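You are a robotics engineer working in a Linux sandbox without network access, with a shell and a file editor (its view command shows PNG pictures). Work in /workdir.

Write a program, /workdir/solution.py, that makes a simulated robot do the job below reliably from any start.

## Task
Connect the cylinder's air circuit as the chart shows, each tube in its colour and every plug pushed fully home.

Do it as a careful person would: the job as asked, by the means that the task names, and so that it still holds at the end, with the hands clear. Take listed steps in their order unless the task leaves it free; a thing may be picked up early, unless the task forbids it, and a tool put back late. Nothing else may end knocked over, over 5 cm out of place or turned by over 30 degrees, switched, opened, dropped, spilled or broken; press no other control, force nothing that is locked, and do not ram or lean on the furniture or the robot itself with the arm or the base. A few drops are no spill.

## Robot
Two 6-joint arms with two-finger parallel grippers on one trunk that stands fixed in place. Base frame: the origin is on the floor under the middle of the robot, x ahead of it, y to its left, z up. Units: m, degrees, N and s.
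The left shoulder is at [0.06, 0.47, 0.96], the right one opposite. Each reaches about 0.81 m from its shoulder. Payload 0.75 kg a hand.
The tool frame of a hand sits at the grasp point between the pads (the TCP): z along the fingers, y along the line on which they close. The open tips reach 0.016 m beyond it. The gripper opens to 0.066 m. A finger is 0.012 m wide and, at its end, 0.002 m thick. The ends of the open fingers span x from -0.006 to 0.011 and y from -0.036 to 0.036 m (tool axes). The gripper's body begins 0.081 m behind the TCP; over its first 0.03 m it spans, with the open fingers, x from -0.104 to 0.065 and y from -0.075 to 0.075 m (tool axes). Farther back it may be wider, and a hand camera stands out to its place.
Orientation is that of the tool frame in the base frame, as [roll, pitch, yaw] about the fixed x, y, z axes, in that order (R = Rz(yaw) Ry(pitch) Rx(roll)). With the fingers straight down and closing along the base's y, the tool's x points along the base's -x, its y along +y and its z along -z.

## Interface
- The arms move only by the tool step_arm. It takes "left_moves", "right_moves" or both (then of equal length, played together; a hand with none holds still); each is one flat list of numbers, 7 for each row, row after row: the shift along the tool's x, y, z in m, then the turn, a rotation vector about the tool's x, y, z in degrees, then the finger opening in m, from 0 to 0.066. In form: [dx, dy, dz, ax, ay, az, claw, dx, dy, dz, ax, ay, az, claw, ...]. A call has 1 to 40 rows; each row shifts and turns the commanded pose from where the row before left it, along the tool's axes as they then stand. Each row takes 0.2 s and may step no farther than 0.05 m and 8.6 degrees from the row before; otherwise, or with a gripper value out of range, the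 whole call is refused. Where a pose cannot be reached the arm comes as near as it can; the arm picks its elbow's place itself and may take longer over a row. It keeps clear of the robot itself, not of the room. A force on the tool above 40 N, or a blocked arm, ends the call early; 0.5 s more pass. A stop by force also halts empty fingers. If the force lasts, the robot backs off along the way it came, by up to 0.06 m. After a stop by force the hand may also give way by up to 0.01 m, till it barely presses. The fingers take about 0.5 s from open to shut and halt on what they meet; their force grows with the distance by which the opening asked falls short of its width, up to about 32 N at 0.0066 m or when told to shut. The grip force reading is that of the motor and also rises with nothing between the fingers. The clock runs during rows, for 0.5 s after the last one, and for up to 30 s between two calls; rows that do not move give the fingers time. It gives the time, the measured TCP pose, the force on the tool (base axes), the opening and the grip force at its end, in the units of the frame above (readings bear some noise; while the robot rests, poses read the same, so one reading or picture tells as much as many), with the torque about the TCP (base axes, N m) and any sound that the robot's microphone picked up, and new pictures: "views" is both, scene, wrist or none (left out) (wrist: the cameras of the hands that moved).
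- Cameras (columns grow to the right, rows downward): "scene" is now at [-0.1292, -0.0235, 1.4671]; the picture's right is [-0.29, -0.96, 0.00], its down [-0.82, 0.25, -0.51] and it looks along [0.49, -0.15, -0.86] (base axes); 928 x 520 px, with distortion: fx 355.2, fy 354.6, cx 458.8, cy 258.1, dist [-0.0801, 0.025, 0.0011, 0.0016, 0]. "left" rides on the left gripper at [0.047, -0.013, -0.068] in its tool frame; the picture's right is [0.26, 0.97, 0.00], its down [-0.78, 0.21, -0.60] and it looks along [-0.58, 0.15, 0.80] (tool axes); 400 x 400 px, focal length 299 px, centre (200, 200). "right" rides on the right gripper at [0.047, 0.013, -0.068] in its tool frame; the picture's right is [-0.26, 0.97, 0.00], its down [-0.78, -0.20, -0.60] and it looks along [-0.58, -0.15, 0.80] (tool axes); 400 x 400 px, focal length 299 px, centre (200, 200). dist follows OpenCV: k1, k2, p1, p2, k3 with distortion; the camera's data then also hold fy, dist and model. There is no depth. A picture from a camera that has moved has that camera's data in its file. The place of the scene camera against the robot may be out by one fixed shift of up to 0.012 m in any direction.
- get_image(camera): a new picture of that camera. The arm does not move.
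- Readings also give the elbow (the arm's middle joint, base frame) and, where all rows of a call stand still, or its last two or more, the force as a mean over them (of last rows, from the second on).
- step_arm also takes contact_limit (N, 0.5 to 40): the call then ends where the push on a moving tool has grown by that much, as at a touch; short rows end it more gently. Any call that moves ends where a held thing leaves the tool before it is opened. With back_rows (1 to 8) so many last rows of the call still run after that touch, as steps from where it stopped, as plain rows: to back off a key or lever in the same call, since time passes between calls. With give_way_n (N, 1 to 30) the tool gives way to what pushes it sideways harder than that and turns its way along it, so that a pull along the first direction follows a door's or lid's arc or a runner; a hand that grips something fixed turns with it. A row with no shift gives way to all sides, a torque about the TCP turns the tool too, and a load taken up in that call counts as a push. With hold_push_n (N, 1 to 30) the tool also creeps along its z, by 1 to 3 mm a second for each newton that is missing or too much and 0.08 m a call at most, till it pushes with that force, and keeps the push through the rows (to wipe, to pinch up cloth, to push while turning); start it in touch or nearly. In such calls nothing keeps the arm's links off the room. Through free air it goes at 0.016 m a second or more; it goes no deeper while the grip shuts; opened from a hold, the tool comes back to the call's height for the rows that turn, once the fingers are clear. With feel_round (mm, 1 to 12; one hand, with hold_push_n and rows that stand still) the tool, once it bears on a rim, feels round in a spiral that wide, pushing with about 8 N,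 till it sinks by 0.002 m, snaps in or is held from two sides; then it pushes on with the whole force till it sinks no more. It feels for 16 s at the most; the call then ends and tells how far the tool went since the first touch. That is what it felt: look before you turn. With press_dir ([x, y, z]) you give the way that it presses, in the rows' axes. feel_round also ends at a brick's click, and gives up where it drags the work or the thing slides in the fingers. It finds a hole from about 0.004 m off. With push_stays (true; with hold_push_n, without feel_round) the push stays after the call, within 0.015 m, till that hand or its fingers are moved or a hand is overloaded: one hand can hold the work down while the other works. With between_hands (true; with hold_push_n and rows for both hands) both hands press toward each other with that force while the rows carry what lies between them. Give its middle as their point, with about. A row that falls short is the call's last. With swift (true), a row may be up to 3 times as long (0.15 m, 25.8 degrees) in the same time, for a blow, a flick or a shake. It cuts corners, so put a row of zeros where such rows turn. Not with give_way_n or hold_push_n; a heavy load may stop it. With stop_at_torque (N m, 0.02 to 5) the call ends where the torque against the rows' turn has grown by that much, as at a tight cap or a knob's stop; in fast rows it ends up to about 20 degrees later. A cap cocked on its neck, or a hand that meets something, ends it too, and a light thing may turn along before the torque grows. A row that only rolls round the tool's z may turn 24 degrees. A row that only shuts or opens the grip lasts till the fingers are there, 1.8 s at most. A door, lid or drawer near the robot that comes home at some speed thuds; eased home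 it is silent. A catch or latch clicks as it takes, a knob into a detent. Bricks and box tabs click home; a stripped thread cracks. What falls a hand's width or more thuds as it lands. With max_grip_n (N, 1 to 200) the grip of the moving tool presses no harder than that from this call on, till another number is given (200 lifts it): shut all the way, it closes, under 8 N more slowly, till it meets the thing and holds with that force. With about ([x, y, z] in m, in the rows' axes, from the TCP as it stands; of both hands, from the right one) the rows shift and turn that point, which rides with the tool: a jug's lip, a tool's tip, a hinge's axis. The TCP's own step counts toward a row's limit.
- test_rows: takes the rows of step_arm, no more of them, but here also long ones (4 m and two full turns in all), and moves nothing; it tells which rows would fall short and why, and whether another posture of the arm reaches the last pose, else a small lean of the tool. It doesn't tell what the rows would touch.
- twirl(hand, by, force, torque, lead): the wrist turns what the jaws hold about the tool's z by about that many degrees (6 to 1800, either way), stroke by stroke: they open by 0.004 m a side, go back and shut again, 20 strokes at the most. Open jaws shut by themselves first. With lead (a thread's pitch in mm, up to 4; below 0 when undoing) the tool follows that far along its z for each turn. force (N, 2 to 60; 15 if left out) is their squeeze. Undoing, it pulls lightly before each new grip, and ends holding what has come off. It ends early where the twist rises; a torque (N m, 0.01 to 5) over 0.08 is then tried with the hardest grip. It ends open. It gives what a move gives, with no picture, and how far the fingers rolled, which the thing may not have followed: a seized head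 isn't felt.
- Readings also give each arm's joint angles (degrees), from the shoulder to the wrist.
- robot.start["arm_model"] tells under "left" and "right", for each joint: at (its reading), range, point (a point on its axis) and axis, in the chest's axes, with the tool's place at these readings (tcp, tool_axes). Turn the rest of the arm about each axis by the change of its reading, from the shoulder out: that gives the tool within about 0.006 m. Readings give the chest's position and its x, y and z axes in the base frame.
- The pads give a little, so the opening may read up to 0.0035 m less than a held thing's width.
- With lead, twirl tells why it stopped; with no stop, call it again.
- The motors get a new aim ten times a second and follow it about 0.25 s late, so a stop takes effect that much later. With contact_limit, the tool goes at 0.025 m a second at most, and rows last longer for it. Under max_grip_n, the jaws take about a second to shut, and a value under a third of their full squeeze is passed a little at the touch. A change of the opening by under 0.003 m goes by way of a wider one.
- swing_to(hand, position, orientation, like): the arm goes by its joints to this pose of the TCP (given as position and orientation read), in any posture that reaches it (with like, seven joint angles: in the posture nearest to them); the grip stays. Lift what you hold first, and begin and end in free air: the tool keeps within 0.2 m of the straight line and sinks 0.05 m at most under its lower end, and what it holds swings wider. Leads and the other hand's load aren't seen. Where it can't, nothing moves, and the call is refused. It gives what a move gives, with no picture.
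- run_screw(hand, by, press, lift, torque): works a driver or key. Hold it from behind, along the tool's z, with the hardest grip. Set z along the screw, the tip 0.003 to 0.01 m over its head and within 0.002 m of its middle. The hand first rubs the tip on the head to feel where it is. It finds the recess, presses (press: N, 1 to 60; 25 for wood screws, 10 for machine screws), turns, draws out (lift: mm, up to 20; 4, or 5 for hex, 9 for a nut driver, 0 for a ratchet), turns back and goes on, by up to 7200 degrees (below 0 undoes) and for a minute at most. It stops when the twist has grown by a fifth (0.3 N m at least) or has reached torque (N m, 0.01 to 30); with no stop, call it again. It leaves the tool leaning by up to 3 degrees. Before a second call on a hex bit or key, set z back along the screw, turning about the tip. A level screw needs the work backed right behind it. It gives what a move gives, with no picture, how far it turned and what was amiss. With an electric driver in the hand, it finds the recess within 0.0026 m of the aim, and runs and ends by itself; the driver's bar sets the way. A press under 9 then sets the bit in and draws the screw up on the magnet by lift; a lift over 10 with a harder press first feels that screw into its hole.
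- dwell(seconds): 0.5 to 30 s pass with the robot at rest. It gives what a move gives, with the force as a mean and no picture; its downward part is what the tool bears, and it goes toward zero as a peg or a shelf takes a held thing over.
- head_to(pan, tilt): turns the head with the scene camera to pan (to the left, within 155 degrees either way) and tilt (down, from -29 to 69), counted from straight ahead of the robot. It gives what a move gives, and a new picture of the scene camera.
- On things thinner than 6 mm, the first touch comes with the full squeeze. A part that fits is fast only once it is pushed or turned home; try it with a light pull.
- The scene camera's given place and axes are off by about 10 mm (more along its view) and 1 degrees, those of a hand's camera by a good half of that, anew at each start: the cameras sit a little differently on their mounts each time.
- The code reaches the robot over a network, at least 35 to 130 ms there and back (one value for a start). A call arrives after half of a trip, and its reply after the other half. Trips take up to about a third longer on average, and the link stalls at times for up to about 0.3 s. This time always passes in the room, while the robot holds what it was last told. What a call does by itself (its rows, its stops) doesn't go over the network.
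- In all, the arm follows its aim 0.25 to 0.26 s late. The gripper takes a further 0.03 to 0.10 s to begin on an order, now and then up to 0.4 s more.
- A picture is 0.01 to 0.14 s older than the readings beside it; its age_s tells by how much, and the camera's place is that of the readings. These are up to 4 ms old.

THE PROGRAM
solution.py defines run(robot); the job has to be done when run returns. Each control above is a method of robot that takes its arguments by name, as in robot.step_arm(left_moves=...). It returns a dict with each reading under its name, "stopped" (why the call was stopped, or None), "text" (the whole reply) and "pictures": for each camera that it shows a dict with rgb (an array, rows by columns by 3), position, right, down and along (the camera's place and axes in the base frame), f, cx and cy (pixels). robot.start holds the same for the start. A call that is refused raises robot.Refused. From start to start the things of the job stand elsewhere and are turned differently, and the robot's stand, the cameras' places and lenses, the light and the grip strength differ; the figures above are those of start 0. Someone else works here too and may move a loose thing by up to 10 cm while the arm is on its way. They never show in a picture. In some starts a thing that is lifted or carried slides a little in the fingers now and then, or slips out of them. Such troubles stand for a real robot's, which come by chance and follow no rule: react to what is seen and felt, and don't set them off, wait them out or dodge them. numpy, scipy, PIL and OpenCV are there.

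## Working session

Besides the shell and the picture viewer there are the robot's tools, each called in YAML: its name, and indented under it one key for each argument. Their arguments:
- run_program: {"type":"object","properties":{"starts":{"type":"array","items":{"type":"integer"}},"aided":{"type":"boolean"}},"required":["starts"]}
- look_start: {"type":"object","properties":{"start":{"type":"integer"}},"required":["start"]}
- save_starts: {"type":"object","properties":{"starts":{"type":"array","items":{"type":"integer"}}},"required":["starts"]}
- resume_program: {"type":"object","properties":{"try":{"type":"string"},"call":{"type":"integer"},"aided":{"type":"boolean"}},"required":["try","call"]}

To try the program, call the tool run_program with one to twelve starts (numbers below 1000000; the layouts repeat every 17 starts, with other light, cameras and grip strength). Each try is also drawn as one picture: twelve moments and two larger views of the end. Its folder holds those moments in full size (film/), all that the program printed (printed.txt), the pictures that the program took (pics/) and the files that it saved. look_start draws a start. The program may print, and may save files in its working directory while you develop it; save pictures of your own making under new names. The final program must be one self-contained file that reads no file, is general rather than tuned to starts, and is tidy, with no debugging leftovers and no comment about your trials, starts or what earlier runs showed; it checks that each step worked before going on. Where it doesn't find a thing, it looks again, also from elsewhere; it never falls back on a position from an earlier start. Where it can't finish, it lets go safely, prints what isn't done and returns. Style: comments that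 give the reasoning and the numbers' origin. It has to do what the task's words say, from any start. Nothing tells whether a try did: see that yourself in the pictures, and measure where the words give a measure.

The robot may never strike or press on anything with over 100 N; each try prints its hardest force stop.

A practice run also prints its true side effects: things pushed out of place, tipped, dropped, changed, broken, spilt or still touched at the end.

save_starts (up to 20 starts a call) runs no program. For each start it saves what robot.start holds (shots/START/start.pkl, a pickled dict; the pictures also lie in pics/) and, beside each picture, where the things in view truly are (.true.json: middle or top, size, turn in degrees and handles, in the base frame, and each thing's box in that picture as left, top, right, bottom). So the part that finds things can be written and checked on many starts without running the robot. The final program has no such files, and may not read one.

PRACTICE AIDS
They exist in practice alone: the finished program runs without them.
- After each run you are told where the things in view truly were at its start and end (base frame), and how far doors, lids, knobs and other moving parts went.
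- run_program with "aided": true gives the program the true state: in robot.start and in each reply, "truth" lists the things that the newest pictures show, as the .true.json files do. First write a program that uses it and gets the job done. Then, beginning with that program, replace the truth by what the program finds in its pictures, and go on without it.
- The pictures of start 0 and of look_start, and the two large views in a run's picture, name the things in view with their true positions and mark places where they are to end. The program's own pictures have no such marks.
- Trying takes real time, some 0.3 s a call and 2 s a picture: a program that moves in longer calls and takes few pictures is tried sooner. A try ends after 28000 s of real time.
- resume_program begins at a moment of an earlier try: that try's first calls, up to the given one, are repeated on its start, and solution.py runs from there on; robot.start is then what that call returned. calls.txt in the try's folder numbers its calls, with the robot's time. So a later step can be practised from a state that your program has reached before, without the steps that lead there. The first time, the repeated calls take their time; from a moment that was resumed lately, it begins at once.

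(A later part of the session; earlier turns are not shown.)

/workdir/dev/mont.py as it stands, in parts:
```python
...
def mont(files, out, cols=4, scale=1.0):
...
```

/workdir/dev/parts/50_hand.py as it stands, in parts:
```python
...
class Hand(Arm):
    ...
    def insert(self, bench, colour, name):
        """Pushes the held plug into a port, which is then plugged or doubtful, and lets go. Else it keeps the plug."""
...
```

```bash
cd /workdir; sed -n 1,28p solution.py; sed -n 1555,2011p solution.py
```

```text
"""Connects the cylinder's air circuit: five tubes, each plug pushed into its port until it snaps.

The scene camera finds the board, the chart and the loose plugs. Neither it nor the arms' readings are exact
enough for a 6 mm bore. So a hand's camera measures each plug before and after the grasp, the plug is steered to
its port in that same camera's pictures, and the last millimetre is found by feel.

A tube's first plug is carried so that its other plug comes to lie where it can be grasped well. A plug that lies
badly for the arm that reaches its port is first handed over in mid-air, or laid down elsewhere. If it is hidden
or cannot be grasped at all, its tube is traced in three views and dragged out by a free stretch. After each step
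the bench is looked at anew, and what has not worked is tried in another way.

Units are m, degrees and N, in the base frame unless stated. Costs have no unit; they only rank choices.
"""

from collections import namedtuple
from itertools import islice, product

import cv2
import numpy as np
from scipy.optimize import least_squares
from scipy.spatial.transform import Rotation

# ---------------------------------------------------------------------------------------------------- Geometry

UP = np.array([0.0, 0.0, 1.0])
NO_TURN = np.eye(3)


            if site and self.gap > EMPTY_GAP and self.lay_at(bench, site, Grasp(*way), 0.88 if anchor else 1.1):
                break
        self.let_go()

    def lookout(self, bench, name, azimuth, step, row):
        """Place of the held plug's tip, and dip of the hand, to see a port from a `step` off it (ahead, left, up).

        The tip keeps above whatever stands there. As far as the arm allows, the hand dips until the port
        is `row` pixels inside the picture, whose middle is row 200 at a focal length of 299.
        """
        point = bench.port(name) + rot_z(azimuth) @ step
        point[2] = max(point[2], bench.height(point, 0.012) + 0.006)
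        point, port, chosen = point + self.offset, bench.port(name) + self.offset, 0
        for dip in range(0, 19, 3):
            axes = self.plugging_axes(azimuth, dip)
            place, chosen_axes = point - self.to_tip(axes), self.tilt.T @ axes
            if not within_reach(self.hand, place, axes):
                break
            chosen, camera = dip, place + chosen_axes @ (self.camera_place + self.camera_axes @ self.shift)
            _, down, along = (port - camera) @ chosen_axes @ self.camera_axes
            if down / along > (row - 200) / 299:
                break
        return point, chosen

    def move_tip(self, azimuth, target, dip):
        """Brings the held plug's tip to a place close by, pointing straight down but for the hand's dip."""
        def plan():
            turn = np.cross(self.tilt.T @ self.axes @ self.held.tip, rot_z(azimuth) @ rot_y(dip) @ -UP)
            return [self.nearby(target - rot_about(turn) @ self.to_tip(self.axes), turn)]

        return self.pursue(plan)

    def see_port(self, bench, colour, name, spread, depth, best):
        """Looks at the held plug and the port, and corrects the board's offset by it. Gives the best match so far."""
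        view, expected = self.look(self.tilt), bench.port(name) + self.offset
        if not self.see_held(view, colour, self.tilt):
            return best
        port, match = fit_port(view, expected, spread, depth, name)
        if match < LEAST_PORT:
            return best
        # A partly hidden port still shows its direction well, but not its distance.
        best, ray = max(best, match), unit(port - view.place)
        trust = ((match - NO_PORT) / (best - NO_PORT)) ** 2
        self.offset = port - bench.port(name) - ray * (ray @ (port - expected)) * (1 - trust)
        return best

    def insert(self, bench, colour, name):
        """Pushes the held plug into a port, which is then plugged or doubtful, and lets go. Else it keeps the plug."""
        azimuth, best = approach(bench, self.hand, name, max(self.grasp.slant, self.slant() - 5)), 0
        for behind, aside, above, least in LOOKOUTS:
            if azimuth is None or not self.holds_well():
                return
            point, dip = self.lookout(bench, name, azimuth, [-behind, aside * self.outward, above], 50)
            axes = self.plugging_axes(azimuth, dip)
            if not self.carry(bench, point - self.to_tip(axes), axes, 0.86):
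                return
            # From the survey's posture to this one, the arm's error may have changed by 20 mm.
            best = self.see_port(bench, colour, name, *((0.004, 0.006) if best else (0.013, 0.01)), best)
            closer = self.lookout(bench, name, azimuth, [-0.018, aside * self.outward, 0.007], 32)
            if not (best and self.holds_well() and self.move_tip(azimuth, *closer)):
                continue
            best = self.see_port(bench, colour, name, 0.002, 0.004, best)
            if best < least or not self.move_tip(azimuth, bench.port(name) + self.offset + UP * 0.006, 0):
                continue
            self.see_port(bench, colour, name, 0.0015, 0.0002, best)
            # A plug that has slipped out of the fingers here may have been left standing in the port.
            if (self.find_bore(bench.port(name) + self.offset) and self.push_home()) or self.gap < TUBE_GAP:
                (bench.plugged if self.snapped else bench.doubtful).add(name)
                self.let_go()
                return

    def find_bore(self, port):
        """From just above a port, lowers the held plug's stem into its bore. If it misses, rises and gives False."""
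        sight = rot_z(bearing(self.axes[:, 2]))
        port = port - sight[:, 0] * self.overshoot
        place, self.snapped = port - self.to_tip(self.axes), False
        self.settle(place + UP * 0.004)
        self.follow([self.nearby(place - UP * 0.006)], press=0)
        touch = (self.tip_place() - port)[2]
        if touch > -0.004:
            self.feel_round()
        # In the bore, the tip reads within 1 mm to the side and, as the arm yields, 2.5 +- 2 mm ahead. What
        # sinks three or four times as far out has slid down beside the port.
        ahead, aside, height = (self.tip_place() - port) @ sight
        sunk, centred = height < max(touch, -0.001) - 0.003, abs(ahead - 0.0025) < 0.007 and abs(aside) < 0.005
        if self.snapped or (sunk and centred):
            return True
        # A stem slides off the collar on the side where it was set down. The bore's mouth forgives about 3 mm.
        if not centred:
            self.overshoot = np.clip(self.overshoot + 0.002 * ahead / np.hypot(ahead, aside), -0.003, 0.003)
        return not self.draw_up()

    def draw_up(self):
        """Pulls the held plug up, rocking it, until its stem is clear of a bore. False if it stays fast."""
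        lever, low = self.to_tip(self.axes), self.place[2]
        for force in (3, 6, 9, 12):
            self.bear(-force, lever, 6)
            if self.place[2] > low + STEM:
                self.resume()
                self.follow([self.nearby(at_height(self.place, low + 0.045))])
                if not self.command_known:
                    self.swing(self.wanted)
                return True
        return False

    def push_home(self):
        """Pushes the held plug, which stands in a bore, until it snaps; else draws it out. True if it stays in."""
        lever = self.to_tip(self.axes)

        def push(*steps):
            for force, sway in steps:
                if not self.snapped:
                    self.bear(force, lever, sway)

        # The latch takes about 10 N. A plug that needs more is bound by a side force, which swaying frees.
        # Above 18 N it starts to slide in the fingers, so that is kept for one that will not come out either.
        push((9, 0), (12, 0), (12, 9), (15, 9), (18, 9))
        if not self.snapped and self.draw_up():
            return False
        push((12, 9), (17, 9), (22, 6))
        self.bear(0, lever)
        self.resume()
        return True

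    def push_again(self, bench, colour, name, slant):
        """Grips a doubtful plug where it stands. If it now snaps, or again cannot be drawn out, it is home."""
        plug = Plug(bench.seated(name).middle + self.offset + UP * 0.002, -UP)
        azimuth = approach(bench, self.hand, name, slant)
        self.opening, self.snapped = GRASP_OPENING, False
        if not self.take_upright(bench, colour, plug, azimuth, slant, ((0.035, 0.02), (0.01, 0.012))):
            return
        if self.push_home():
            bench.plugged.add(name)
            self.let_go()
        else:
            self.insert(bench, colour, name)


# ---------------------------------------------------------------------------------------------------- The job

# What may be a plug, and the doubt of it, which counts like a cost. Below SURE there is none to speak of.
Sighting = namedtuple("Sighting", "doubt plug")
SURE, HOPELESS = 6, 75
Move = namedtuple("Move", "cost kind sighting grasp ways route drag", defaults=(None,))
# Each further handling is a further chance of a slip, and weighs more than an awkward grasp.
EFFORT = {"plug in": 0, "hand over": 5, "lay down": 9, "drag": 10}
# A plug on the board may lie at any height, which leaves its place unsure among the parts and the seated plugs.
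ON_BOARD = 5
# A tube takes two steps if all goes well; fetching out a plug that has fallen among the parts may take a dozen.
MOST_STEPS = 40


class Job:
    """Decides on each next step from new pictures, and has the hands carry it out."""

    def __init__(self, robot):
        self.robot = robot
        self.hands = {side: Hand(robot, side) for side in SHOULDER}
        self.bench, self.scene_shift, self.scene_turn = None, np.zeros(3), NO_TURN
        # The moves made so far, the plugs as the hands' cameras saw them, and the places where those saw none.
        self.tried, self.inspected, self.absent = [], [], []
        # For each colour, where its plugs lay before the present tube was taken up.
        self.lay_before = {colour: [] for colour in COLOURS}

    def park(self):
        for hand in self.hands.values():
            hand.park(self.bench)

    def scene(self):
        """A view of the whole bench. The chart stands loose, so it is found anew each time."""
        self.park()
        view = View(self.robot.get_image(camera="scene")["pictures"]["scene"], self.scene_shift, self.scene_turn)
        match, *chart = find_chart(view, self.bench.origin)
        # Its thin lines match about 0.4.
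        if match > 0.2:
            self.bench.chart, self.bench.chart_yaw = chart
        self.bench.lying = [plug for colour in COLOURS for doubt, plug in self.sightings(view, colour) if not doubt]
        return view

    def views(self):
        """The scene camera's view and then, for as long as more are asked for, the hands' views from either side."""
        yield self.scene()
        for hand in self.hands.values():
            for aside in (0.05, 0.28):
                yield hand.look_over(self.bench, self.bench.origin + BOARD_MIDDLE + [0.01, aside * hand.outward, 0])
            hand.park(self.bench)

    def survey(self):
        """Finds board and chart, and brings the three cameras into agreement about them. True if that worked."""
        self.park()
        for pan, tilt in ((0, 48), (8, 42), (-8, 54)):
            view = View(self.robot.head_to(pan=pan, tilt=tilt)["pictures"]["scene"])
            # The board is looked for wherever both arms could work on it.
            origin = find_marked(view, BOARD_MARKS, (0.25, 0.65), (-0.35, 0.3), PORT_TOP, [0])[1]
            origin, turn, match = fit_board(view, origin, view.place, 0.008, 0.8)
            if match > 0.5:
                break
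        else:
            return False
        # The board is level and of known height, so what the fit says otherwise is the camera's error.
        given, shift, origin = view.axes, UP * (PORT_TOP - origin[2]), at_height(origin, PORT_TOP)
        view.axes, view.place = turn.T @ given, view.place + shift
        _, chart, yaw = find_chart(view, origin)
        self.bench = Bench(origin, chart, yaw)
        for hand in self.hands.values():
            if not hand.survey(self.bench):
                return False
            hand.park(self.bench)
        # The two arms together know better where the board is than the scene camera does.
        error = np.mean([hand.offset for hand in self.hands.values()], 0) * [1, 1, 0]
        self.bench = Bench(origin + error, chart + error, yaw)
        for hand in self.hands.values():
            hand.offset -= error
        self.scene_shift, self.scene_turn = (shift + error) @ given, given.T @ view.axes
        return True

    def sightings(self, view, colour):
        """The six likeliest lying plugs of a colour on this bench."""
        bench, found = self.bench, []
        for match, plug in find_lying(view, colour, bench):
            if match < 0.45 or np.any(np.abs(plug.middle - bench.origin - [0.03, 0.04, 0])[:2] > [0.29, 0.55]):
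                continue
            # A bend of tube matches better from close by, and where it arches over the board.
            if view.pixel_size(plug.middle) < 0.0015:
                beyond_doubt = 0.9
            else:
                beyond_doubt = 0.8 if bench.height(plug.middle) > TABLE else 0.64
            doubt = 90 * max(beyond_doubt - match, 0) + 30 * sum(distance(plug.middle, p) < 0.012 for p in self.absent)
            tip = next((seen.tip for seen in reversed(self.inspected) if lie_alike(seen, plug)), plug.tip)
            if doubt < HOPELESS and len(found) < 6:
                found.append(Sighting(doubt, Plug(plug.middle, tip)))
        return found

    def without_loose_tube(self, view, colour, anchor, found):
        """These sightings without the plugs of the other tube of their colour, which is still loose.

        Those lie as they lay. If they have been moved, a line of colour still joins them to each other better
        than to the port. Unless both are thus known, the rest count by how well they are joined to the port.
        """
        sure = np.array([doubt < SURE for doubt, _ in found])
        loose = np.array([any(lie_alike(plug, old) for old in self.lay_before[colour]) for _, plug in found])
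        gaps = gaps_between(view, colour, [self.bench.port(anchor) + UP * 0.02] + [sleeve_of(p) for _, p in found])
        if (loose & sure).sum() < 2:
            to_mate = np.where(sure & ~np.eye(len(found), dtype=bool), gaps[1:, 1:], np.inf).min(1)
            loose |= to_mate < gaps[0, 1:]
        weight = 6 if (loose & sure).sum() < 2 else 0
        return [Sighting(doubt + weight * gap, plug)
                for (doubt, plug), gap, is_loose in zip(found, gaps[0, 1:], loose) if not is_loose]

    def next_plugs(self, view, colour, anchor):
        """The sightings that can be the next plug: any of its colour, or with an `anchor`, that tube's other end."""
        bench, found = self.bench, self.sightings(view, colour)
        if not anchor:
            return found
        if found and sum(c == colour and name not in bench.plugged for name, c in PORT_COLOUR.items()) > 1:
            found = self.without_loose_tube(view, colour, anchor, found)
        # Pulled straight, a tube reaches 0.06 m farther than it lies by itself.
        return [seen for seen in found if distance(seen.plug.middle, bench.port(anchor)) < TETHER + 0.06]

    def moves(self, sightings, ports):
        """All that can be done next with one of these plugs: plug it in, hand its tube over or lay it elsewhere."""
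        bench, anchor, found = self.bench, self.bench.anchor(ports), []
        lifts = [(seen, way, best_grasp(bench, seen.plug, [way], tight=True))
                 for seen, way in product(sightings, CARRYING_WAYS)]

        def add(kind, seen, grasp, ways, route, site_cost=0):
            cost = EFFORT[kind] + seen.doubt + grasp.cost + route.cost + site_cost
            cost += ON_BOARD * (bench.height(seen.plug.middle) > TABLE)
            found.append(Move(cost, kind, seen, grasp, ways, route))

        for route in routes(bench, ports):
            kinds = {"plug in": route.ways}
            if not anchor:
                kinds["hand over"] = [way for way in LIFTING_WAYS if way.hand != route.hand]
            for seen, (kind, ways) in product(sightings, kinds.items()):
                if grasp := best_grasp(bench, seen.plug, ways):
                    add(kind, seen, grasp, ways, route)
            sites = resting_sites(bench, anchor, route.ways)
            laying = {way: laying_site(bench, sites, way) for way in CARRYING_WAYS}
            for seen, way, grasp in lifts:
                if grasp and laying[way]:
                    add("lay down", seen, grasp, [way], route, laying[way][0])
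        return found

    def drags(self, course, misses, finished, ports):
        """The moves that take a traced tube by a free stretch, the nearer to its end the better."""
        bench, anchor, found = self.bench, self.bench.anchor(ports), []
        for route in sorted(routes(bench, ports))[:1]:
            sites = resting_sites(bench, anchor, plugging_ways(bench, route.port))
            # Gripped within 0.12 m of a seated plug, a tube could hardly be moved.
            for i, hand in product(range(int(0.12 / TRACE_STEP), len(course) - 3, 3), SHOULDER):
                near, length = slice(i - 3, i + 4), i * TRACE_STEP
                # The fingers want 0.03 m of room from other tubes, and from other stretches of this one.
                room = np.linalg.norm(np.r_[course[:i - 5], course[i + 6:], finished] - course[i], axis=1).min()
                # A trace that fits badly on its way here may have strayed from the tube.
                doubt = 2 * misses[near].sum() + 0.5 * misses[:i].sum() + 600 * max(0.03 - room, 0)
                grip = grip_on_tube(bench, course[near])
                grasps = tube_grasps(bench, grip, hand, finished)
                if doubt < 12 and (plan := best_drag(bench, anchor, length, grip, grasps, sites)):
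                    cost, grasp, poses = plan
                    cost += EFFORT["drag"] + doubt + 25 * (len(course) - i) * TRACE_STEP
                    drag = Drag(course[near], poses)
                    found.append(Move(cost, "drag", Sighting(doubt, grip), grasp, CARRYING_WAYS, route, drag))
        return found

    def with_trace(self, moves, view, colour, ports):
        """These moves and the drags, once the tube is traced from its seated plug or from one that is seen lying."""
        bench, anchor = self.bench, self.bench.anchor(ports)
        known = [bench.seated(anchor)] if anchor else [s.plug for s in self.sightings(view, colour) if not s.doubt]
        # A tube that may be in at both ends is not pulled at.
        if not known or any(shows_plugged(view, bench, name) for name in set(ports) - bench.plugged):
            return moves
        plug = known[len(self.tried) % len(known)]
        spot = at_height((plug.middle + bench.origin + BOARD_MIDDLE) / 2, PORT_TOP)
        views = [view, *filter(None, [hand.look_round(bench, spot) for hand in self.hands.values()])]
        course, misses = trace_tube(views, colour, bench, plug)
        finished = [trace_tube(views, its_colour, bench, bench.seated(first), second)[0]
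                    for its_colour, first, second in CIRCUIT if {first, second} <= bench.plugged]
        if anchor:
            # What lies far from the tube's end is hardly its plug.
            moves = [move._replace(cost=move.cost + 15 * (distance(move.sighting.plug.middle, course[-1]) > 0.09))
                     for move in moves]
        return moves + self.drags(course, misses, np.reshape(finished, (-1, 3)), ports)

    def rank(self, move):
        """A move's cost. What has been tried, and has not brought the plug home, gives way; most at one place."""
        return move.cost + sum(
            1 + 4 * lie_alike(old.sighting.plug, move.sighting.plug) for old in self.tried
            if (old.kind, old.grasp.hand, old.route.port) == (move.kind, move.grasp.hand, move.route.port))

    def choose(self, colour, ports):
        """The best next move for a tube, or None. Looks from further places until that move's plug is beyond doubt."""
        anchor, views, moves, move = self.bench.anchor(ports), [], [], None
        for view in self.views():
            sightings = self.next_plugs(view, colour, anchor)
            if not anchor:
                self.lay_before[colour] = (self.lay_before[colour] if views else []) + [plug for _, plug in sightings]
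            views.append(view)
            moves += self.moves(sightings, ports) if sightings else []
            move = min(moves, key=self.rank, default=None)
            if move and move.sighting.doubt < SURE:
                break
        self.park()
        # A plug that the scene camera shows plainly, and that is not hard to get, needs no trace.
        if len(views) > 1 or self.rank(move) > EFFORT["drag"] + 3:
            moves = self.with_trace(moves, views[0], colour, ports)
        return min(moves, key=self.rank, default=None)

    def take(self, move, colour):
        """Has the move's hand look closely at the plug and pick it up. True if it then holds it."""
        bench, picker, plug = self.bench, self.hands[move.grasp.hand], move.sighting.plug
        seen = picker.inspect(bench, colour, plug, move.grasp)
        if not seen:
            self.absent.append(plug.middle)
            return False
        # The scene camera tells best how far the plug lies from the board, the hand's camera how it is turned.
        inspected = Plug(plug.middle, heading(bearing(seen.tip)))
        self.inspected.append(inspected)
        grasp = best_grasp(bench, inspected, ways_of(picker.hand, move.ways), tight=move.kind == "lay down")
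        if not grasp and angle_between(inspected.tip, plug.tip) < 5:
            grasp = move.grasp
        if not grasp:
            return False
        if not picker.pick(bench, colour, seen, grasp):
            bench.missed.append((inspected, grasp))
            return False
        return True

    def make(self, move, colour):
        """Carries out a move as far as it goes well. A plug that is only to be laid down stays in the hand."""
        bench, route, hand = self.bench, move.route, self.hands[move.route.hand]
        self.tried.append(move)
        if move.kind == "drag":
            self.hands[move.grasp.hand].drag(bench, colour, move.grasp, move.drag)
            return
        if not self.take(move, colour) or move.kind == "lay down":
            return
        if move.kind == "hand over" and not hand.take_over(bench, colour, self.hands[move.grasp.hand]):
            return
        if not route.site or hand.lay_tail(bench, route.site, bench.port(route.port)):
            hand.insert(bench, colour, route.port)

    def empty_hands(self, ports, ways):
        """Lays a plug that is still held where it is well grasped in one of these ways."""
        for hand in self.hands.values():
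            if hand.held:
                hand.put_down(self.bench, self.bench.anchor(ports), ways)

    def settle_doubt(self, colour, ports, name):
        """Has the nearer hand try the plug that may stand in a port."""
        bench = self.bench
        bench.doubtful.discard(name)
        bench.plugged.discard(name)
        ways = plugging_ways(bench, name)
        if ways:
            way = min(ways, key=lambda way: way.cost + 10 * distance(bench.port(name), SHOULDER[way.hand]))
            self.park()
            self.hands[way.hand].push_again(bench, colour, name, way.slant)
            self.empty_hands(ports, ways)

    def advance(self, colour, ports):
        """One step toward connecting a tube. It begins and ends with empty hands."""
        bench = self.bench
        self.empty_hands(ports, CARRYING_WAYS)
        if doubted := [name for name in ports if name in bench.doubtful]:
            self.settle_doubt(colour, ports, doubted[0])
        elif move := self.choose(colour, ports):
            self.make(move, colour)
            self.empty_hands(ports, move.route.ways)
        else:
            # A plug that lies nowhere may already stand in its port.
            view = self.scene()
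            bench.doubtful |= {name for name in set(ports) - bench.plugged if shows_plugged(view, bench, name)}

    def check_pops(self, ports):
        """After a pop, doubts the plugs that no longer show in their ports, or else those of the handled tube."""
        if any(hand.popped for hand in self.hands.values()):
            bench, view = self.bench, self.scene()
            missing = {name for name in bench.plugged if not shows_plugged(view, bench, name)}
            bench.doubtful |= missing or bench.plugged & set(ports)
            for hand in self.hands.values():
                hand.popped = False

    def unfinished(self):
        return [tube for tube in CIRCUIT if not set(tube[1:]) <= self.bench.plugged - self.bench.doubtful]

    def connect_all(self):
        """Works on the first tube that is not done, until each is done or has used up its steps."""
        steps = dict.fromkeys(CIRCUIT, 0)
        while tubes := [tube for tube in self.unfinished() if steps[tube] < MOST_STEPS]:
            colour, *ports = tubes[0]
            steps[tubes[0]] += 1
            try:
                self.advance(colour, ports)
                self.check_pops(ports)
            except Exception as error:
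                # The next step starts from new pictures, so one that breaks off need not end the job.
                print(f"A step with the {colour} tube broke off: {error}")

    def withdraw(self):
        """Leaves the hands open, empty and clear of the bench."""
        for hand in self.hands.values():
            if hand.held:
                hand.let_go()
        self.park()


def run(robot):
    job = Job(robot)
    if not any(job.survey() for _ in range(2)):
        job.withdraw()
        print("Not done: the board was not found, so no tube is connected.")
        return
    job.connect_all()
    job.withdraw()
    for colour, *ports in job.unfinished():
        print(f"Not done: the {colour} tube between {ports[0]} and {ports[1]}.")
```

View /workdir/runs/034_start140/film/11_1475s.png

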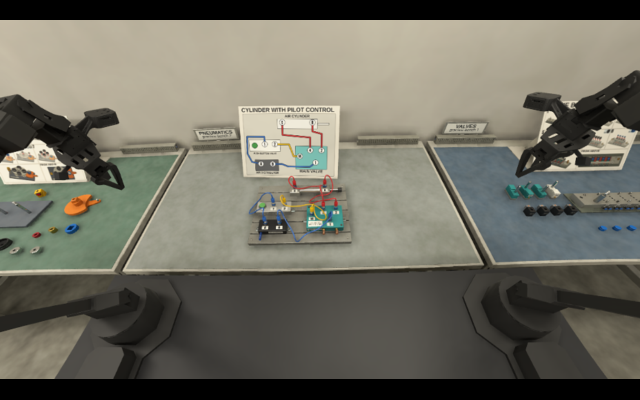

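```bash
cd /workdir; sed -n 80,395p solution.py; ls runs/034_start140/pics | grep png | tr '\n' ' '
```

```text
# Link lengths and joint ranges, from robot.start["arm_model"]; its third joint is fixed and left out.
UPPER_ARM, ELBOW_CRANK, FOREARM, WRIST_TO_TCP = 0.3059, 11.31, 0.300, 0.1997
SHOULDER = {"left": np.array([0.06, 0.47, 0.96]), "right": np.array([0.06, -0.47, 0.96])}
MIRROR = {"left": np.array([-1, 1, 1, -1, 1, -1]), "right": np.ones(6)}
JOINT_LOW = np.array([-170, -98, 24, -168, -100, -170])
JOINT_HIGH = np.array([170, 67, 168, 168, 121, 170])
# How stiff the joints are, in N m per radian: the ratio of their torque to their lag behind the aim.
STIFFNESS = np.array([290, 230, 200, 40, 140, 40.0])
# Just under what step_arm allows for a row, and the most rows in a call.
ROW_SHIFT, ROW_TURN, MOST_ROWS = 0.049, 8.5, 40
WIDE_OPEN = 0.066


def forward(hand, joints):
    """TCP, tool axes and wrist at these joint angles."""
    q = joints * MIRROR[hand]
    axes = rot_z(q[0])
    elbow = SHOULDER[hand] + (axes @ rot_y(q[1] + ELBOW_CRANK))[:, 2] * UPPER_ARM
    axes = axes @ rot_y(q[1] + q[2])
    wrist = elbow + axes[:, 2] * FOREARM
    axes = axes @ rot_z(q[3]) @ rot_y(q[4]) @ rot_z(q[5])
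    return wrist + axes[:, 2] * WRIST_TO_TCP, axes, wrist


def inverse(hand, place, axes, near=None):
    """Joint angles for a pose, of the two wrist postures the one nearer to `near`; None if out of reach."""
    reach = place - axes[:, 2] * WRIST_TO_TCP - SHOULDER[hand]
    d = np.linalg.norm(reach)
    if not 0.05 < d < UPPER_ARM + FOREARM:
        return None
    bend = np.degrees(np.arccos((d * d - UPPER_ARM**2 - FOREARM**2) / (2 * UPPER_ARM * FOREARM)))
    rise = np.degrees(np.arccos(reach[2] / d) - np.arccos((d * d + UPPER_ARM**2 - FOREARM**2) / (2 * d * UPPER_ARM)))
    m = (rot_z(bearing(reach)) @ rot_y(rise + bend)).T @ axes
    roll, pitch = bearing(m[:, 2]), np.degrees(np.arccos(np.clip(m[2, 2], -1, 1)))
    spin = bearing(((rot_z(roll) @ rot_y(pitch)).T @ m)[:, 0])
    found = []
    for wrist in ((roll, pitch, spin), (roll + 180, -pitch, spin + 180)):
        q = np.array([bearing(reach), rise - ELBOW_CRANK, bend + ELBOW_CRANK, *wrist]) * MIRROR[hand]
        q[3:] = (q[3:] + 180) % 360 - 180
        if np.all((JOINT_LOW <= q) & (q <= JOINT_HIGH)):
            found.append(q)
    near = np.zeros(6) if near is None else near
    return min(found, key=lambda q: np.abs(q - near)[3:].sum() + abs(q[3]), default=None)


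def jacobian(hand, joints):
    """Shift of the TCP (rows 0-2) and turn of the tool (rows 3-5) for each radian of each joint."""
    place, axes, _ = forward(hand, joints)
    columns = []
    for step in np.eye(6) * 0.01:
        p, a, _ = forward(hand, joints + step)
        columns.append(np.r_[p - place, rot_vector(a @ axes.T)] / np.radians(0.01))
    return np.array(columns).T


def with_wrist_fixed(hand, joints, place):
    """These joint angles with the first three changed so that the TCP is at `place`."""
    q = joints.copy()
    for _ in range(12):
        miss = place - forward(hand, q)[0]
        if np.linalg.norm(miss) < 1e-5:
            break
        q[:3] += np.clip(np.degrees(np.linalg.lstsq(jacobian(hand, q)[:3, :3], miss, rcond=0.02)[0]), -8, 8)
        q = np.clip(q, JOINT_LOW, JOINT_HIGH)
    return q


class Arm:
    """One arm, moved by its joints so that their friction and give can be allowed for.

    A joint only starts to turn once its aim leads it by the friction's dead band. So each aim
    is the wanted angle, plus that lead toward the side the joint is to turn to, plus a bias
    (sag and the like) that is learned from where each free move came to rest.
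    """

    def __init__(self, robot, hand):
        self.robot, self.hand = robot, hand
        self.bias, self.side = np.zeros(6), np.zeros(6)
        # A plug snaps as it latches, and pops if it is torn out again.
        self.snapped = self.popped = False
        self.wanted = self.joint_readings(robot.start)
        self.read(robot.start)
        self.opening = self.gap
        self.command, self.aim, self.command_known = (self.place, self.axes), self.joints, True

    def joint_readings(self, reply):
        return np.delete(reply[self.hand + "_joint angles"], 2).astype(float)

    def read(self, reply):
        hand, self.reply = self.hand, reply
        self.snapped |= "snap" in str(reply.get("heard"))
        self.popped |= "pop" in str(reply.get("heard"))
        self.place = np.array(reply[hand + "_position"])
        self.axes = Rotation.from_euler("xyz", reply[hand + "_orientation"], degrees=True).as_matrix()
        self.gap = reply[hand + "_finger_gap"]
        self.force, self.moment = np.array(reply[hand + "_force"]), np.array(reply[hand + "_moment"])
        q = self.joint_readings(reply)
        # With the wrist nearly straight its two roll joints trade angles freely; that is no error.
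        if np.abs(q - self.wanted)[[3, 5]].max() < 15:
            q[[3, 5]] = self.wanted[[3, 5]]
        # The joint readings are rounded to 0.1 degrees, 1 mm at the hand; the TCP's reading is finer.
        self.joints = with_wrist_fixed(hand, q, self.place)

    def azimuth_to(self, point):
        return bearing(point - SHOULDER[self.hand])

    def dead_band(self, joints):
        """Lag at which each joint starts to turn, in degrees; the shoulder's grows with the arm's weight on it."""
        lever = np.linalg.norm((forward(self.hand, joints)[2] - SHOULDER[self.hand])[:2])
        return np.array([0.1, 2.1 * lever, 0.25, 0.0, 0.15, 0.0])

    def send(self, aims):
        """Plays joint aims as rows of step_arm; False if the robot stopped early.

        The robot rounds rows to 0.1 mm and 0.01 degrees. They are rounded here first, so that
        the commanded pose, from which each row starts, stays known.
        """
        rows = []
        place, axes = self.command
        for aim in aims:
            goal, goal_axes, _ = forward(self.hand, aim)
            angle = np.degrees(np.linalg.norm(rot_vector(axes.T @ goal_axes)))
            for to_go in range(int(1 + max(distance(goal, place) / ROW_SHIFT, angle / ROW_TURN)), 0, -1):
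                shift = np.round((goal - place) @ axes / to_go, 4)
                turn = np.round(np.degrees(rot_vector(axes.T @ goal_axes)) / to_go, 2)
                rows.append([*shift, *turn, self.opening])
                place, axes = place + axes @ shift, axes @ rot_about(np.radians(turn))
        self.command, self.aim = (place, axes), aims[-1]
        for first in range(0, len(rows), MOST_ROWS):
            moves = [float(x) for row in rows[first:first + MOST_ROWS] for x in row]
            self.read(self.robot.step_arm(**{self.hand + "_moves": moves}))
            if self.reply["stopped"] or "out of reach" in self.reply["text"]:
                self.rest()
                return False
        return True

    def set_fingers(self, opening, rows=1):
        self.opening = opening
        self.send([self.aim] * rows)

    def wait(self, seconds):
        self.read(self.robot.dwell(seconds=seconds))

    def rest(self):
        """After a move that the robot ended by itself, its command is where the hand is."""
        self.wanted = self.joint_readings(self.reply)
        self.command, self.aim = (self.place, self.axes), self.joints

    def feel_round(self):
        """Lets the robot feel for a hole under the hand. If that ends without a stop, the command is left unknown."""
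        moves = {self.hand + "_moves": [0, 0, 0, 0, 0, 0, self.opening] * 5}
        down = -UP @ self.command[1]
        self.read(self.robot.step_arm(**moves, hold_push_n=5, feel_round=4, press_dir=down.tolist()))
        self.rest()
        self.command_known = bool(self.reply["stopped"])

    def resume(self):
        """Takes up free movement from where the hand is. An unknown command is guessed, until a swing sets it."""
        self.wanted = self.joints
        if not self.command_known:
            self.aim = self.joints + self.bias
            self.command = forward(self.hand, self.aim)[:2]

    def swing(self, joints):
        """Goes to these joint angles by an absolute command, which also clears what error the rows have summed up."""
        place, axes, _ = forward(self.hand, joints + self.bias)
        orientation = Rotation.from_matrix(axes).as_euler("xyz", degrees=True)
        try:
            reply = self.robot.swing_to(hand=self.hand, position=place.tolist(), orientation=orientation.tolist(),
                                        like=np.insert(joints, 2, 0).tolist())
        except self.robot.Refused:
            return
        self.wanted = joints
        self.read(reply)
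        self.command, self.aim, self.command_known = (place, axes), joints + self.bias, True
        if reply["stopped"]:
            self.rest()

    def follow(self, path, press=None):
        """Moves through joint angles. With `press` (N) the hand may meet something, and bears down on it that hard."""
        aims, anchor = [], self.joints.copy()
        for q in path:
            # Steps that move the hand by less than about 0.5 mm are not worth reversing a joint for.
            turning = np.abs(q - anchor) > [0.03, 0.12, 0.06, 0.1, 0.1, 0.1]
            self.side[turning] = np.sign(q - anchor)[turning]
            anchor[turning] = q[turning]
            aims.append(q + self.bias + self.side * self.dead_band(q))
        if press:
            aims[-1] = aims[-1] - np.degrees(jacobian(self.hand, path[-1])[2] * press / STIFFNESS)
        self.wanted = path[-1]
        done = self.send(aims)
        if done and press is None and self.command_known:
            self.bias = np.clip(self.bias + (self.wanted - self.joints) * [1, 1, 1, 0, 0.5, 0], -3, 3)
        return done

    def bear(self, upward, lever, sway=0.0):
        """Shifts the aim so that the hand, touching at `lever` from the TCP, is pushed up with this force.

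        The arm is far stiffer along its reach than up and down, so an aim that merely lies lower would
        also push sideways. Friction still leaves some 8 N of side force unknown; a sideways push
        of `sway` N that goes round twice passes through the point where there is none.
        """
        j = jacobian(self.hand, self.joints)

        def lead(force, moment):
            return np.degrees(j.T @ np.r_[force, moment] / STIFFNESS)

        turning = np.linalg.solve(j[:3, :3], -UP) * np.sign(upward)
        friction = np.r_[np.tanh(2 * turning), 0, 0, 0] * self.dead_band(self.joints)
        centre = self.aim + friction + lead(self.force - UP * upward, self.moment - np.cross(lever, UP * upward))
        # The circle swells and dies away, and is narrower across the arm, where there is less friction.
        reach = rot_z(self.azimuth_to(self.place))
        circle = [reach @ (heading(60 * i) * [1, 0.6, 0]) * sway * min(1, i / 2, (14 - i) / 3)
                  for i in range(15 if sway else 1)]
        return self.send([centre + lead(force, np.cross(lever, force)) for force in circle])

    def path_to(self, place, goal, start, step):
        """Joint path on which the TCP goes straight to `place` while the wrist turns evenly to its angles in `goal`."""
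        q, path = start, []
        begin, wrist = forward(self.hand, start)[0], start[3:].copy()
        n = int(1 + max(distance(place, begin) / step, distance(goal[3:], wrist) / 6))
        for i in range(1, n + 1):
            q = np.r_[q[:3], wrist + (goal[3:] - wrist) * i / n]
            q = with_wrist_fixed(self.hand, q, begin + (place - begin) * i / n)
            path.append(q)
        return path

    def pursue(self, plan):
        """Follows the path that `plan` gives, planning anew if the robot breaks off where the wrist is straight."""
        for _ in range(5):
            path = plan()
            if path and self.follow(path):
                return True
            if not path or self.reply["stopped"]:
                break
        return False

    def travel(self, place, axes, step=0.025):
        """Straight to a pose, by `step` a row. False if it is not reached."""
        def plan():
            goal = inverse(self.hand, place, axes, self.joints)
            return None if goal is None else self.path_to(place, goal, self.joints, step)

        return self.pursue(plan)

    def creep(self, joints, step, lag):
        """Straight to these joint angles, halting after each `step`. False once the hand is held back by `lag`."""
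        return all(self.follow([q], press=0) and distance(self.place, forward(self.hand, q)[0]) < lag
                   for q in self.path_to(forward(self.hand, joints)[0], joints, self.joints, step))

    def nearby(self, place, turn=(0, 0, 0)):
        """Joint angles for a place close by, with the tool turned a little from how it was last wanted.

        The solution is damped and cares little for yaw, as the wrist is often nearly straight, where it cannot yaw.
        """
        q, weights = self.wanted.copy(), np.array([1, 1, 1, 0.1, 0.1, 0.02])
        axes = rot_about(turn) @ forward(self.hand, q)[1]
        for _ in range(3):
            j = jacobian(self.hand, q) * weights[:, None]
            p, a, _ = forward(self.hand, q)
            miss = np.r_[place - p, rot_vector(axes @ a.T)] * weights
            q += np.degrees(np.linalg.solve(j.T @ j + 0.02**2 * np.eye(6), j.T @ miss))
        return with_wrist_fixed(self.hand, np.clip(q, JOINT_LOW, JOINT_HIGH), place)

    def settle(self, place, across=0.0007, height=0.0015):
        """Small moves until the TCP reads within these distances of `place`. False if the hand runs into something."""
        for _ in range(5):
            miss = place - self.place
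            if np.hypot(*miss[:2]) < across and abs(miss[2]) < height:
                break
            # Reversing the shoulder for a small error of height would spoil more than it mends.
            self.follow([self.nearby(place - UP * miss[2] * (abs(miss[2]) < height))])
            # Friction alone reads as up to 15 N.
            if self.reply["stopped"] or self.force[2] > 15:
                return False
        return True


# ---------------------------------------------------------------------------------------------------- The bench

# The circuit on the chart: tube colour and its two ports. M is the main valve, P the push-button valve,
# A and B the distributor, C and R the cylinder's ends. Far ports come first, so that no tube arches in their way.
CIRCUIT = [("red", "R", "M2"), ("red", "C", "M4"), ("yellow", "M14", "P2"), ("blue", "P1", "A"), ("blue", "M1", "B")]
PORT_COLOUR = {name: colour for colour, *ports in CIRCUIT for name in ports}
COLOURS = sorted(set(PORT_COLOUR.values()))

# The board is one fixed assembly, square to the bench; only its place varies. Its measures, from the hand
# cameras' pictures, are in mm from the top of port M14: ports as (x, y), parts as (x0, x1, y0, y1, top).
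TABLE, PORT_TOP = 0.740, 0.791
PORTS = {name: np.array([x, y, 0]) / 1000 for name, (x, y) in {
    "M14": (0, 0), "M1": (-26, -64), "M4": (26, -42), "M2": (26, -88), "C": (140, 69), "R": (140, -51),
    "P2": (50, 102), "P1": (50, 144), "B": (-35, 114), "A": (-35, 164)}.items()}
PARTS = {name: np.array(box) / 1000 for name, box in {
    "plate": (-100, 173, -135, 220, -35), "valve": (-56, 42, -109, 17, -13), "silencers": (-78, -56, -92, -35, -18),
    "button valve": (17, 66, 77, 205, -13), "button": (34, 66, 170, 202, 10), "distributor": (-63, -17, 88, 185, -13),
    "hose": (-92, -63, 170, 186, -15), "cylinder": (112, 150, -110, 88, -13)}.items()}
BOARD_MIDDLE, PARTS_TOP = np.array([0.04, 0.04, 0]), PORT_TOP - 0.013
COLLAR_RADIUS, BORE_RING_RADIUS = 0.0075, 0.0039

# The chart is 0.42 m wide and leans back by 30 degrees, whose tangent is 0.57.
CHART_HALF_WIDTH, CHART_LEAN = 0.21, 0.57
# The robot's own deck, with the margin that test_rows keeps from it.
DECK_FRONT, DECK_TOP = 0.178, 0.86

# A plug is a coloured sleeve, a hex nut and a stem, measured in the hand cameras' pictures. Its middle is where
# sleeve and nut meet, and its tip lies TIP ahead of that.
SLEEVE, PLUG_RADIUS, TIP, STEM = 0.018, 0.0063, 0.020, 0.012
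SLEEVE_CENTRE = 0.0095
# A tube's length, and how far from one plug's port it lets the other lie. Held up, that one hangs below and ahead.
TUBE_LENGTH, TETHER, HANGS_BELOW, HANGS_AHEAD = 0.39, 0.31, 0.33, 0.06
# The two corners of a finger's end in the tool frame, the one on the camera's side first.
FINGERTIP = np.array([[0.0072, 0, 0.016], [-0.0022, 0, 0.016]])

Plug = namedtuple("Plug", "middle tip")


000_left.png 000_right.png 000_scene.png 006_scene.png 008_left.png 010_left.png 014_left.png 016_left.png 018_left.png 024_right.png 026_right.png 030_right.png 032_right.png 034_right.png 039_scene.png 042_left.png 044_left.png 054_left.png 060_right.png 062_right.png 065_right.png 067_right.png 070_right.png 072_right.png 077_right.png 093_right.png 095_right.png 097_right.png 114_scene.png 116_right.png 118_right.png 124_right.png 127_right.png 129_right.png 131_right.png 147_scene.png 149_left.png 152_left.png 162_left.png 168_left.png 170_left.png 173_left.png 194_scene.png 196_left.png 198_left.png 207_left.png 209_left.png 211_left.png 213_left.png 227_scene.png 229_right.png 231_right.png 237_right.png 243_right.png 245_right.png 247_right.png 255_right.png 257_right.png 259_right.png 276_scene.png 278_right.png 280_right.png 290_right.png 292_right.png 295_right.png 297_right.png 307_right.png 313_right.png 315_right.png 325_right.png 327_right.png 329_right.png 344_scene.png 346_left.png 348_left.png 353_left.png 359_left.png 361_left.png 364_left.png 379_scene.png 381_left.png 383_left.png 390_left.png 392_left.png 394_left.png 396_left.png 414_scene.png 416_right.png 418_right.png 424_right.png 430_right.png 432_right.png 434_right.png 448_right.png 450_right.png 453_right.png 468_right.png 478_scene.png 480_right.png 484_scene.png 486_left.png 488_left.png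 493_right.png 498_left.png 502_scene.png 504_left.png 506_left.png 511_right.png 516_left.png 521_scene.png 523_right.png 527_scene.png 529_left.png 531_left.png 536_right.png 541_left.png 545_scene.png 547_left.png 549_left.png 554_right.png 559_left.png 563_scene.png 565_left.png 567_left.png 572_right.png 574_right.png 579_right.png 581_right.png 588_right.png 593_right.png 598_right.png 600_right.png 615_scene.png 617_left.png 619_left.png 624_right.png 626_right.png 632_right.png 634_right.png 690_scene.png 692_right.png 696_scene.png 698_left.png 700_left.png 709_left.png 715_scene.png 717_left.png 719_left.png 724_right.png 726_right.png 732_left.png 734_left.png 805_scene.png 807_left.png 809_left.png 814_left.png 816_left.png 818_left.png 820_left.png 
```

```bash
cd /workdir; cat dev/build.sh; cat dev/seq.py; cat dev/mont.py; ls dev dev/exp; ls runs | tail -30
```

```text
#!/bin/bash
# build.sh dev [experiment.py] | build.sh
cd /workdir/dev
if [ -n "$1" ]; then cat parts/*.py devhooks.py $2 > ../solution.py; else cat parts/*.py | grep -v '#D$' > ../solution.py; fi
python3 -m py_compile ../solution.py
import glob,re,sys,collections
tot=collections.Counter()
for d in sorted(sum((glob.glob('/workdir/runs/%s_start*'%a) for a in sys.argv[1:]),[])):
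    L=open(d+'/dbg.txt').read().split('\n'); idx=[i for i,l in enumerate(L) if l[3:].lstrip('0123456789').startswith((' MOVE',' RECHECK'))]+[len(L)]
    out=[]; 
    for i,j in zip(idx,idx[1:]):
        seg=L[i:j]; T='\n'.join(seg); n=seg[0].split()[0]
        if 'RECHECK' in seg[0]: k='R'; port=seg[0].split()[2]
        else:
            m=re.search(r'MOVE (\w+) (plug in|hand over|lay down|drag) (\w+) (\w+)',seg[0]); k={'plug in':'p','hand over':'h','lay down':'l','drag':'d'}[m[2]]; port=m[4]
        if k=='d':
            g=re.findall(r'dragged ([\d.]+)',T); r='+' if len(g)==3 and float(g[-1])>0.0005 else '~' if g else '0' if ' shut ' in T else '^' if ' down [' in T else '?'
        else: r='S' if 'heard: snap' in T else 'X' if 'DROP' in T else '+' if 'put down' in T else '0' if 'missed' in T else '^' if ' down [' in T else '-' if re.search(r'grasp \(',T) else 'n' if 'grasp None' in T else '?'
        tot[k+r]+=1; w=k+r+'P'*('heard: pop' in T)+'!'*('passed its limit' in T)+'E'*('EXC' in T)
        out.append(w+('%s@%s'%(port,n) if r=='X' else port if r=='S' else ''))
    o=[]
    for w in out:
        if o and o[-1][0]==w: o[-1][1]+=1
        else: o.append([w,1])
    print(d.split('start')[1],' '.join(w+('*%d'%c if c>1 else '') for w,c in o))
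print(sorted(tot.items()))
import sys, cv2, numpy as np, os
def mont(files, out, cols=4, scale=1.0):
    ims=[]
    for f in files:
        im=cv2.imread(f) if isinstance(f,str) else f
        if scale!=1: im=cv2.resize(im,None,fx=scale,fy=scale,interpolation=cv2.INTER_CUBIC if scale>1 else cv2.INTER_AREA)
        if isinstance(f,str):
            im=im.copy(); cv2.putText(im,os.path.basename(f)[:-4],(4,14),0,0.5,(0,0,0),3); cv2.putText(im,os.path.basename(f)[:-4],(4,14),0,0.5,(0,255,255),1)
        ims.append(im)
    H=max(i.shape[0] for i in ims); W=max(i.shape[1] for i in ims)
    cols=min(cols,len(ims)); rows=(len(ims)+cols-1)//cols
    M=np.zeros((rows*H,cols*W,3),np.uint8)
    for k,im in enumerate(ims): M[k//cols*H:k//cols*H+im.shape[0],k%cols*W:k%cols*W+im.shape[1]]=im
    cv2.imwrite(out,M)
if __name__=='__main__':
    mont(sys.argv[3:], '/tmp/m.png', int(sys.argv[1]), float(sys.argv[2]))
dev:
ba0.py
ba1.py
base0.py
build.sh
devhooks.py
edit.py
exp
ins.py
lib.py
mont.py
names.py
parts
parts_024
parts_026
parts_028
parts_029
parts_031
parts_033
plot.py
portset.py
pushes.py
seq.py
sets.py
tails.py
tr.py
trace0.py
truth.py

dev/exp:
body.py
data.py
drop.py
mech.py
rock.py
029_start129
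029_start132
029_start133
030_start108
030_start114
030_start129
031_start114
031_start120
031_start129
031_start132
032_start114
032_start120
032_start129
032_start132
033_start114
033_start116
033_start125
033_start132
034_start134
034_start135
034_start136
034_start137
034_start138
034_start139
034_start140
034_start141
034_start142
034_start143
034_start144
034_start145
```

```bash
cd /workdir/runs/034_start140; tail -3 calls.txt; cd pics; python3 /workdir/dev/mont.py 5 0.8 243_right.png 255_right.png 257_right.png 259_right.png 416_right.png 418_right.png 424_right.png 430_right.png 432_right.png 434_right.png 448_right.png 450_right.png 453_right.png 468_right.png 480_right.png; cp /tmp/m.png /tmp/m1.png; python3 - <<'E'
import cv2,sys
sys.path.insert(0,'/workdir/dev')
from mont import mont
L=[414,478,484,502,521,527,545,563,615,690,696,715,805]
ims=[]
for n in L:
    im=cv2.imread('%03d_scene.png'%n)[150:400,300:700].copy(); cv2.putText(im,str(n),(4,14),0,0.5,(0,0,0),2); ims.append(im)
mont(ims,'/tmp/m2.png',4,1.0)
E
```

```text
786 1472.7 s step_arm
787 1473.5 s swing_to
788 1474.5 s step_arm
```

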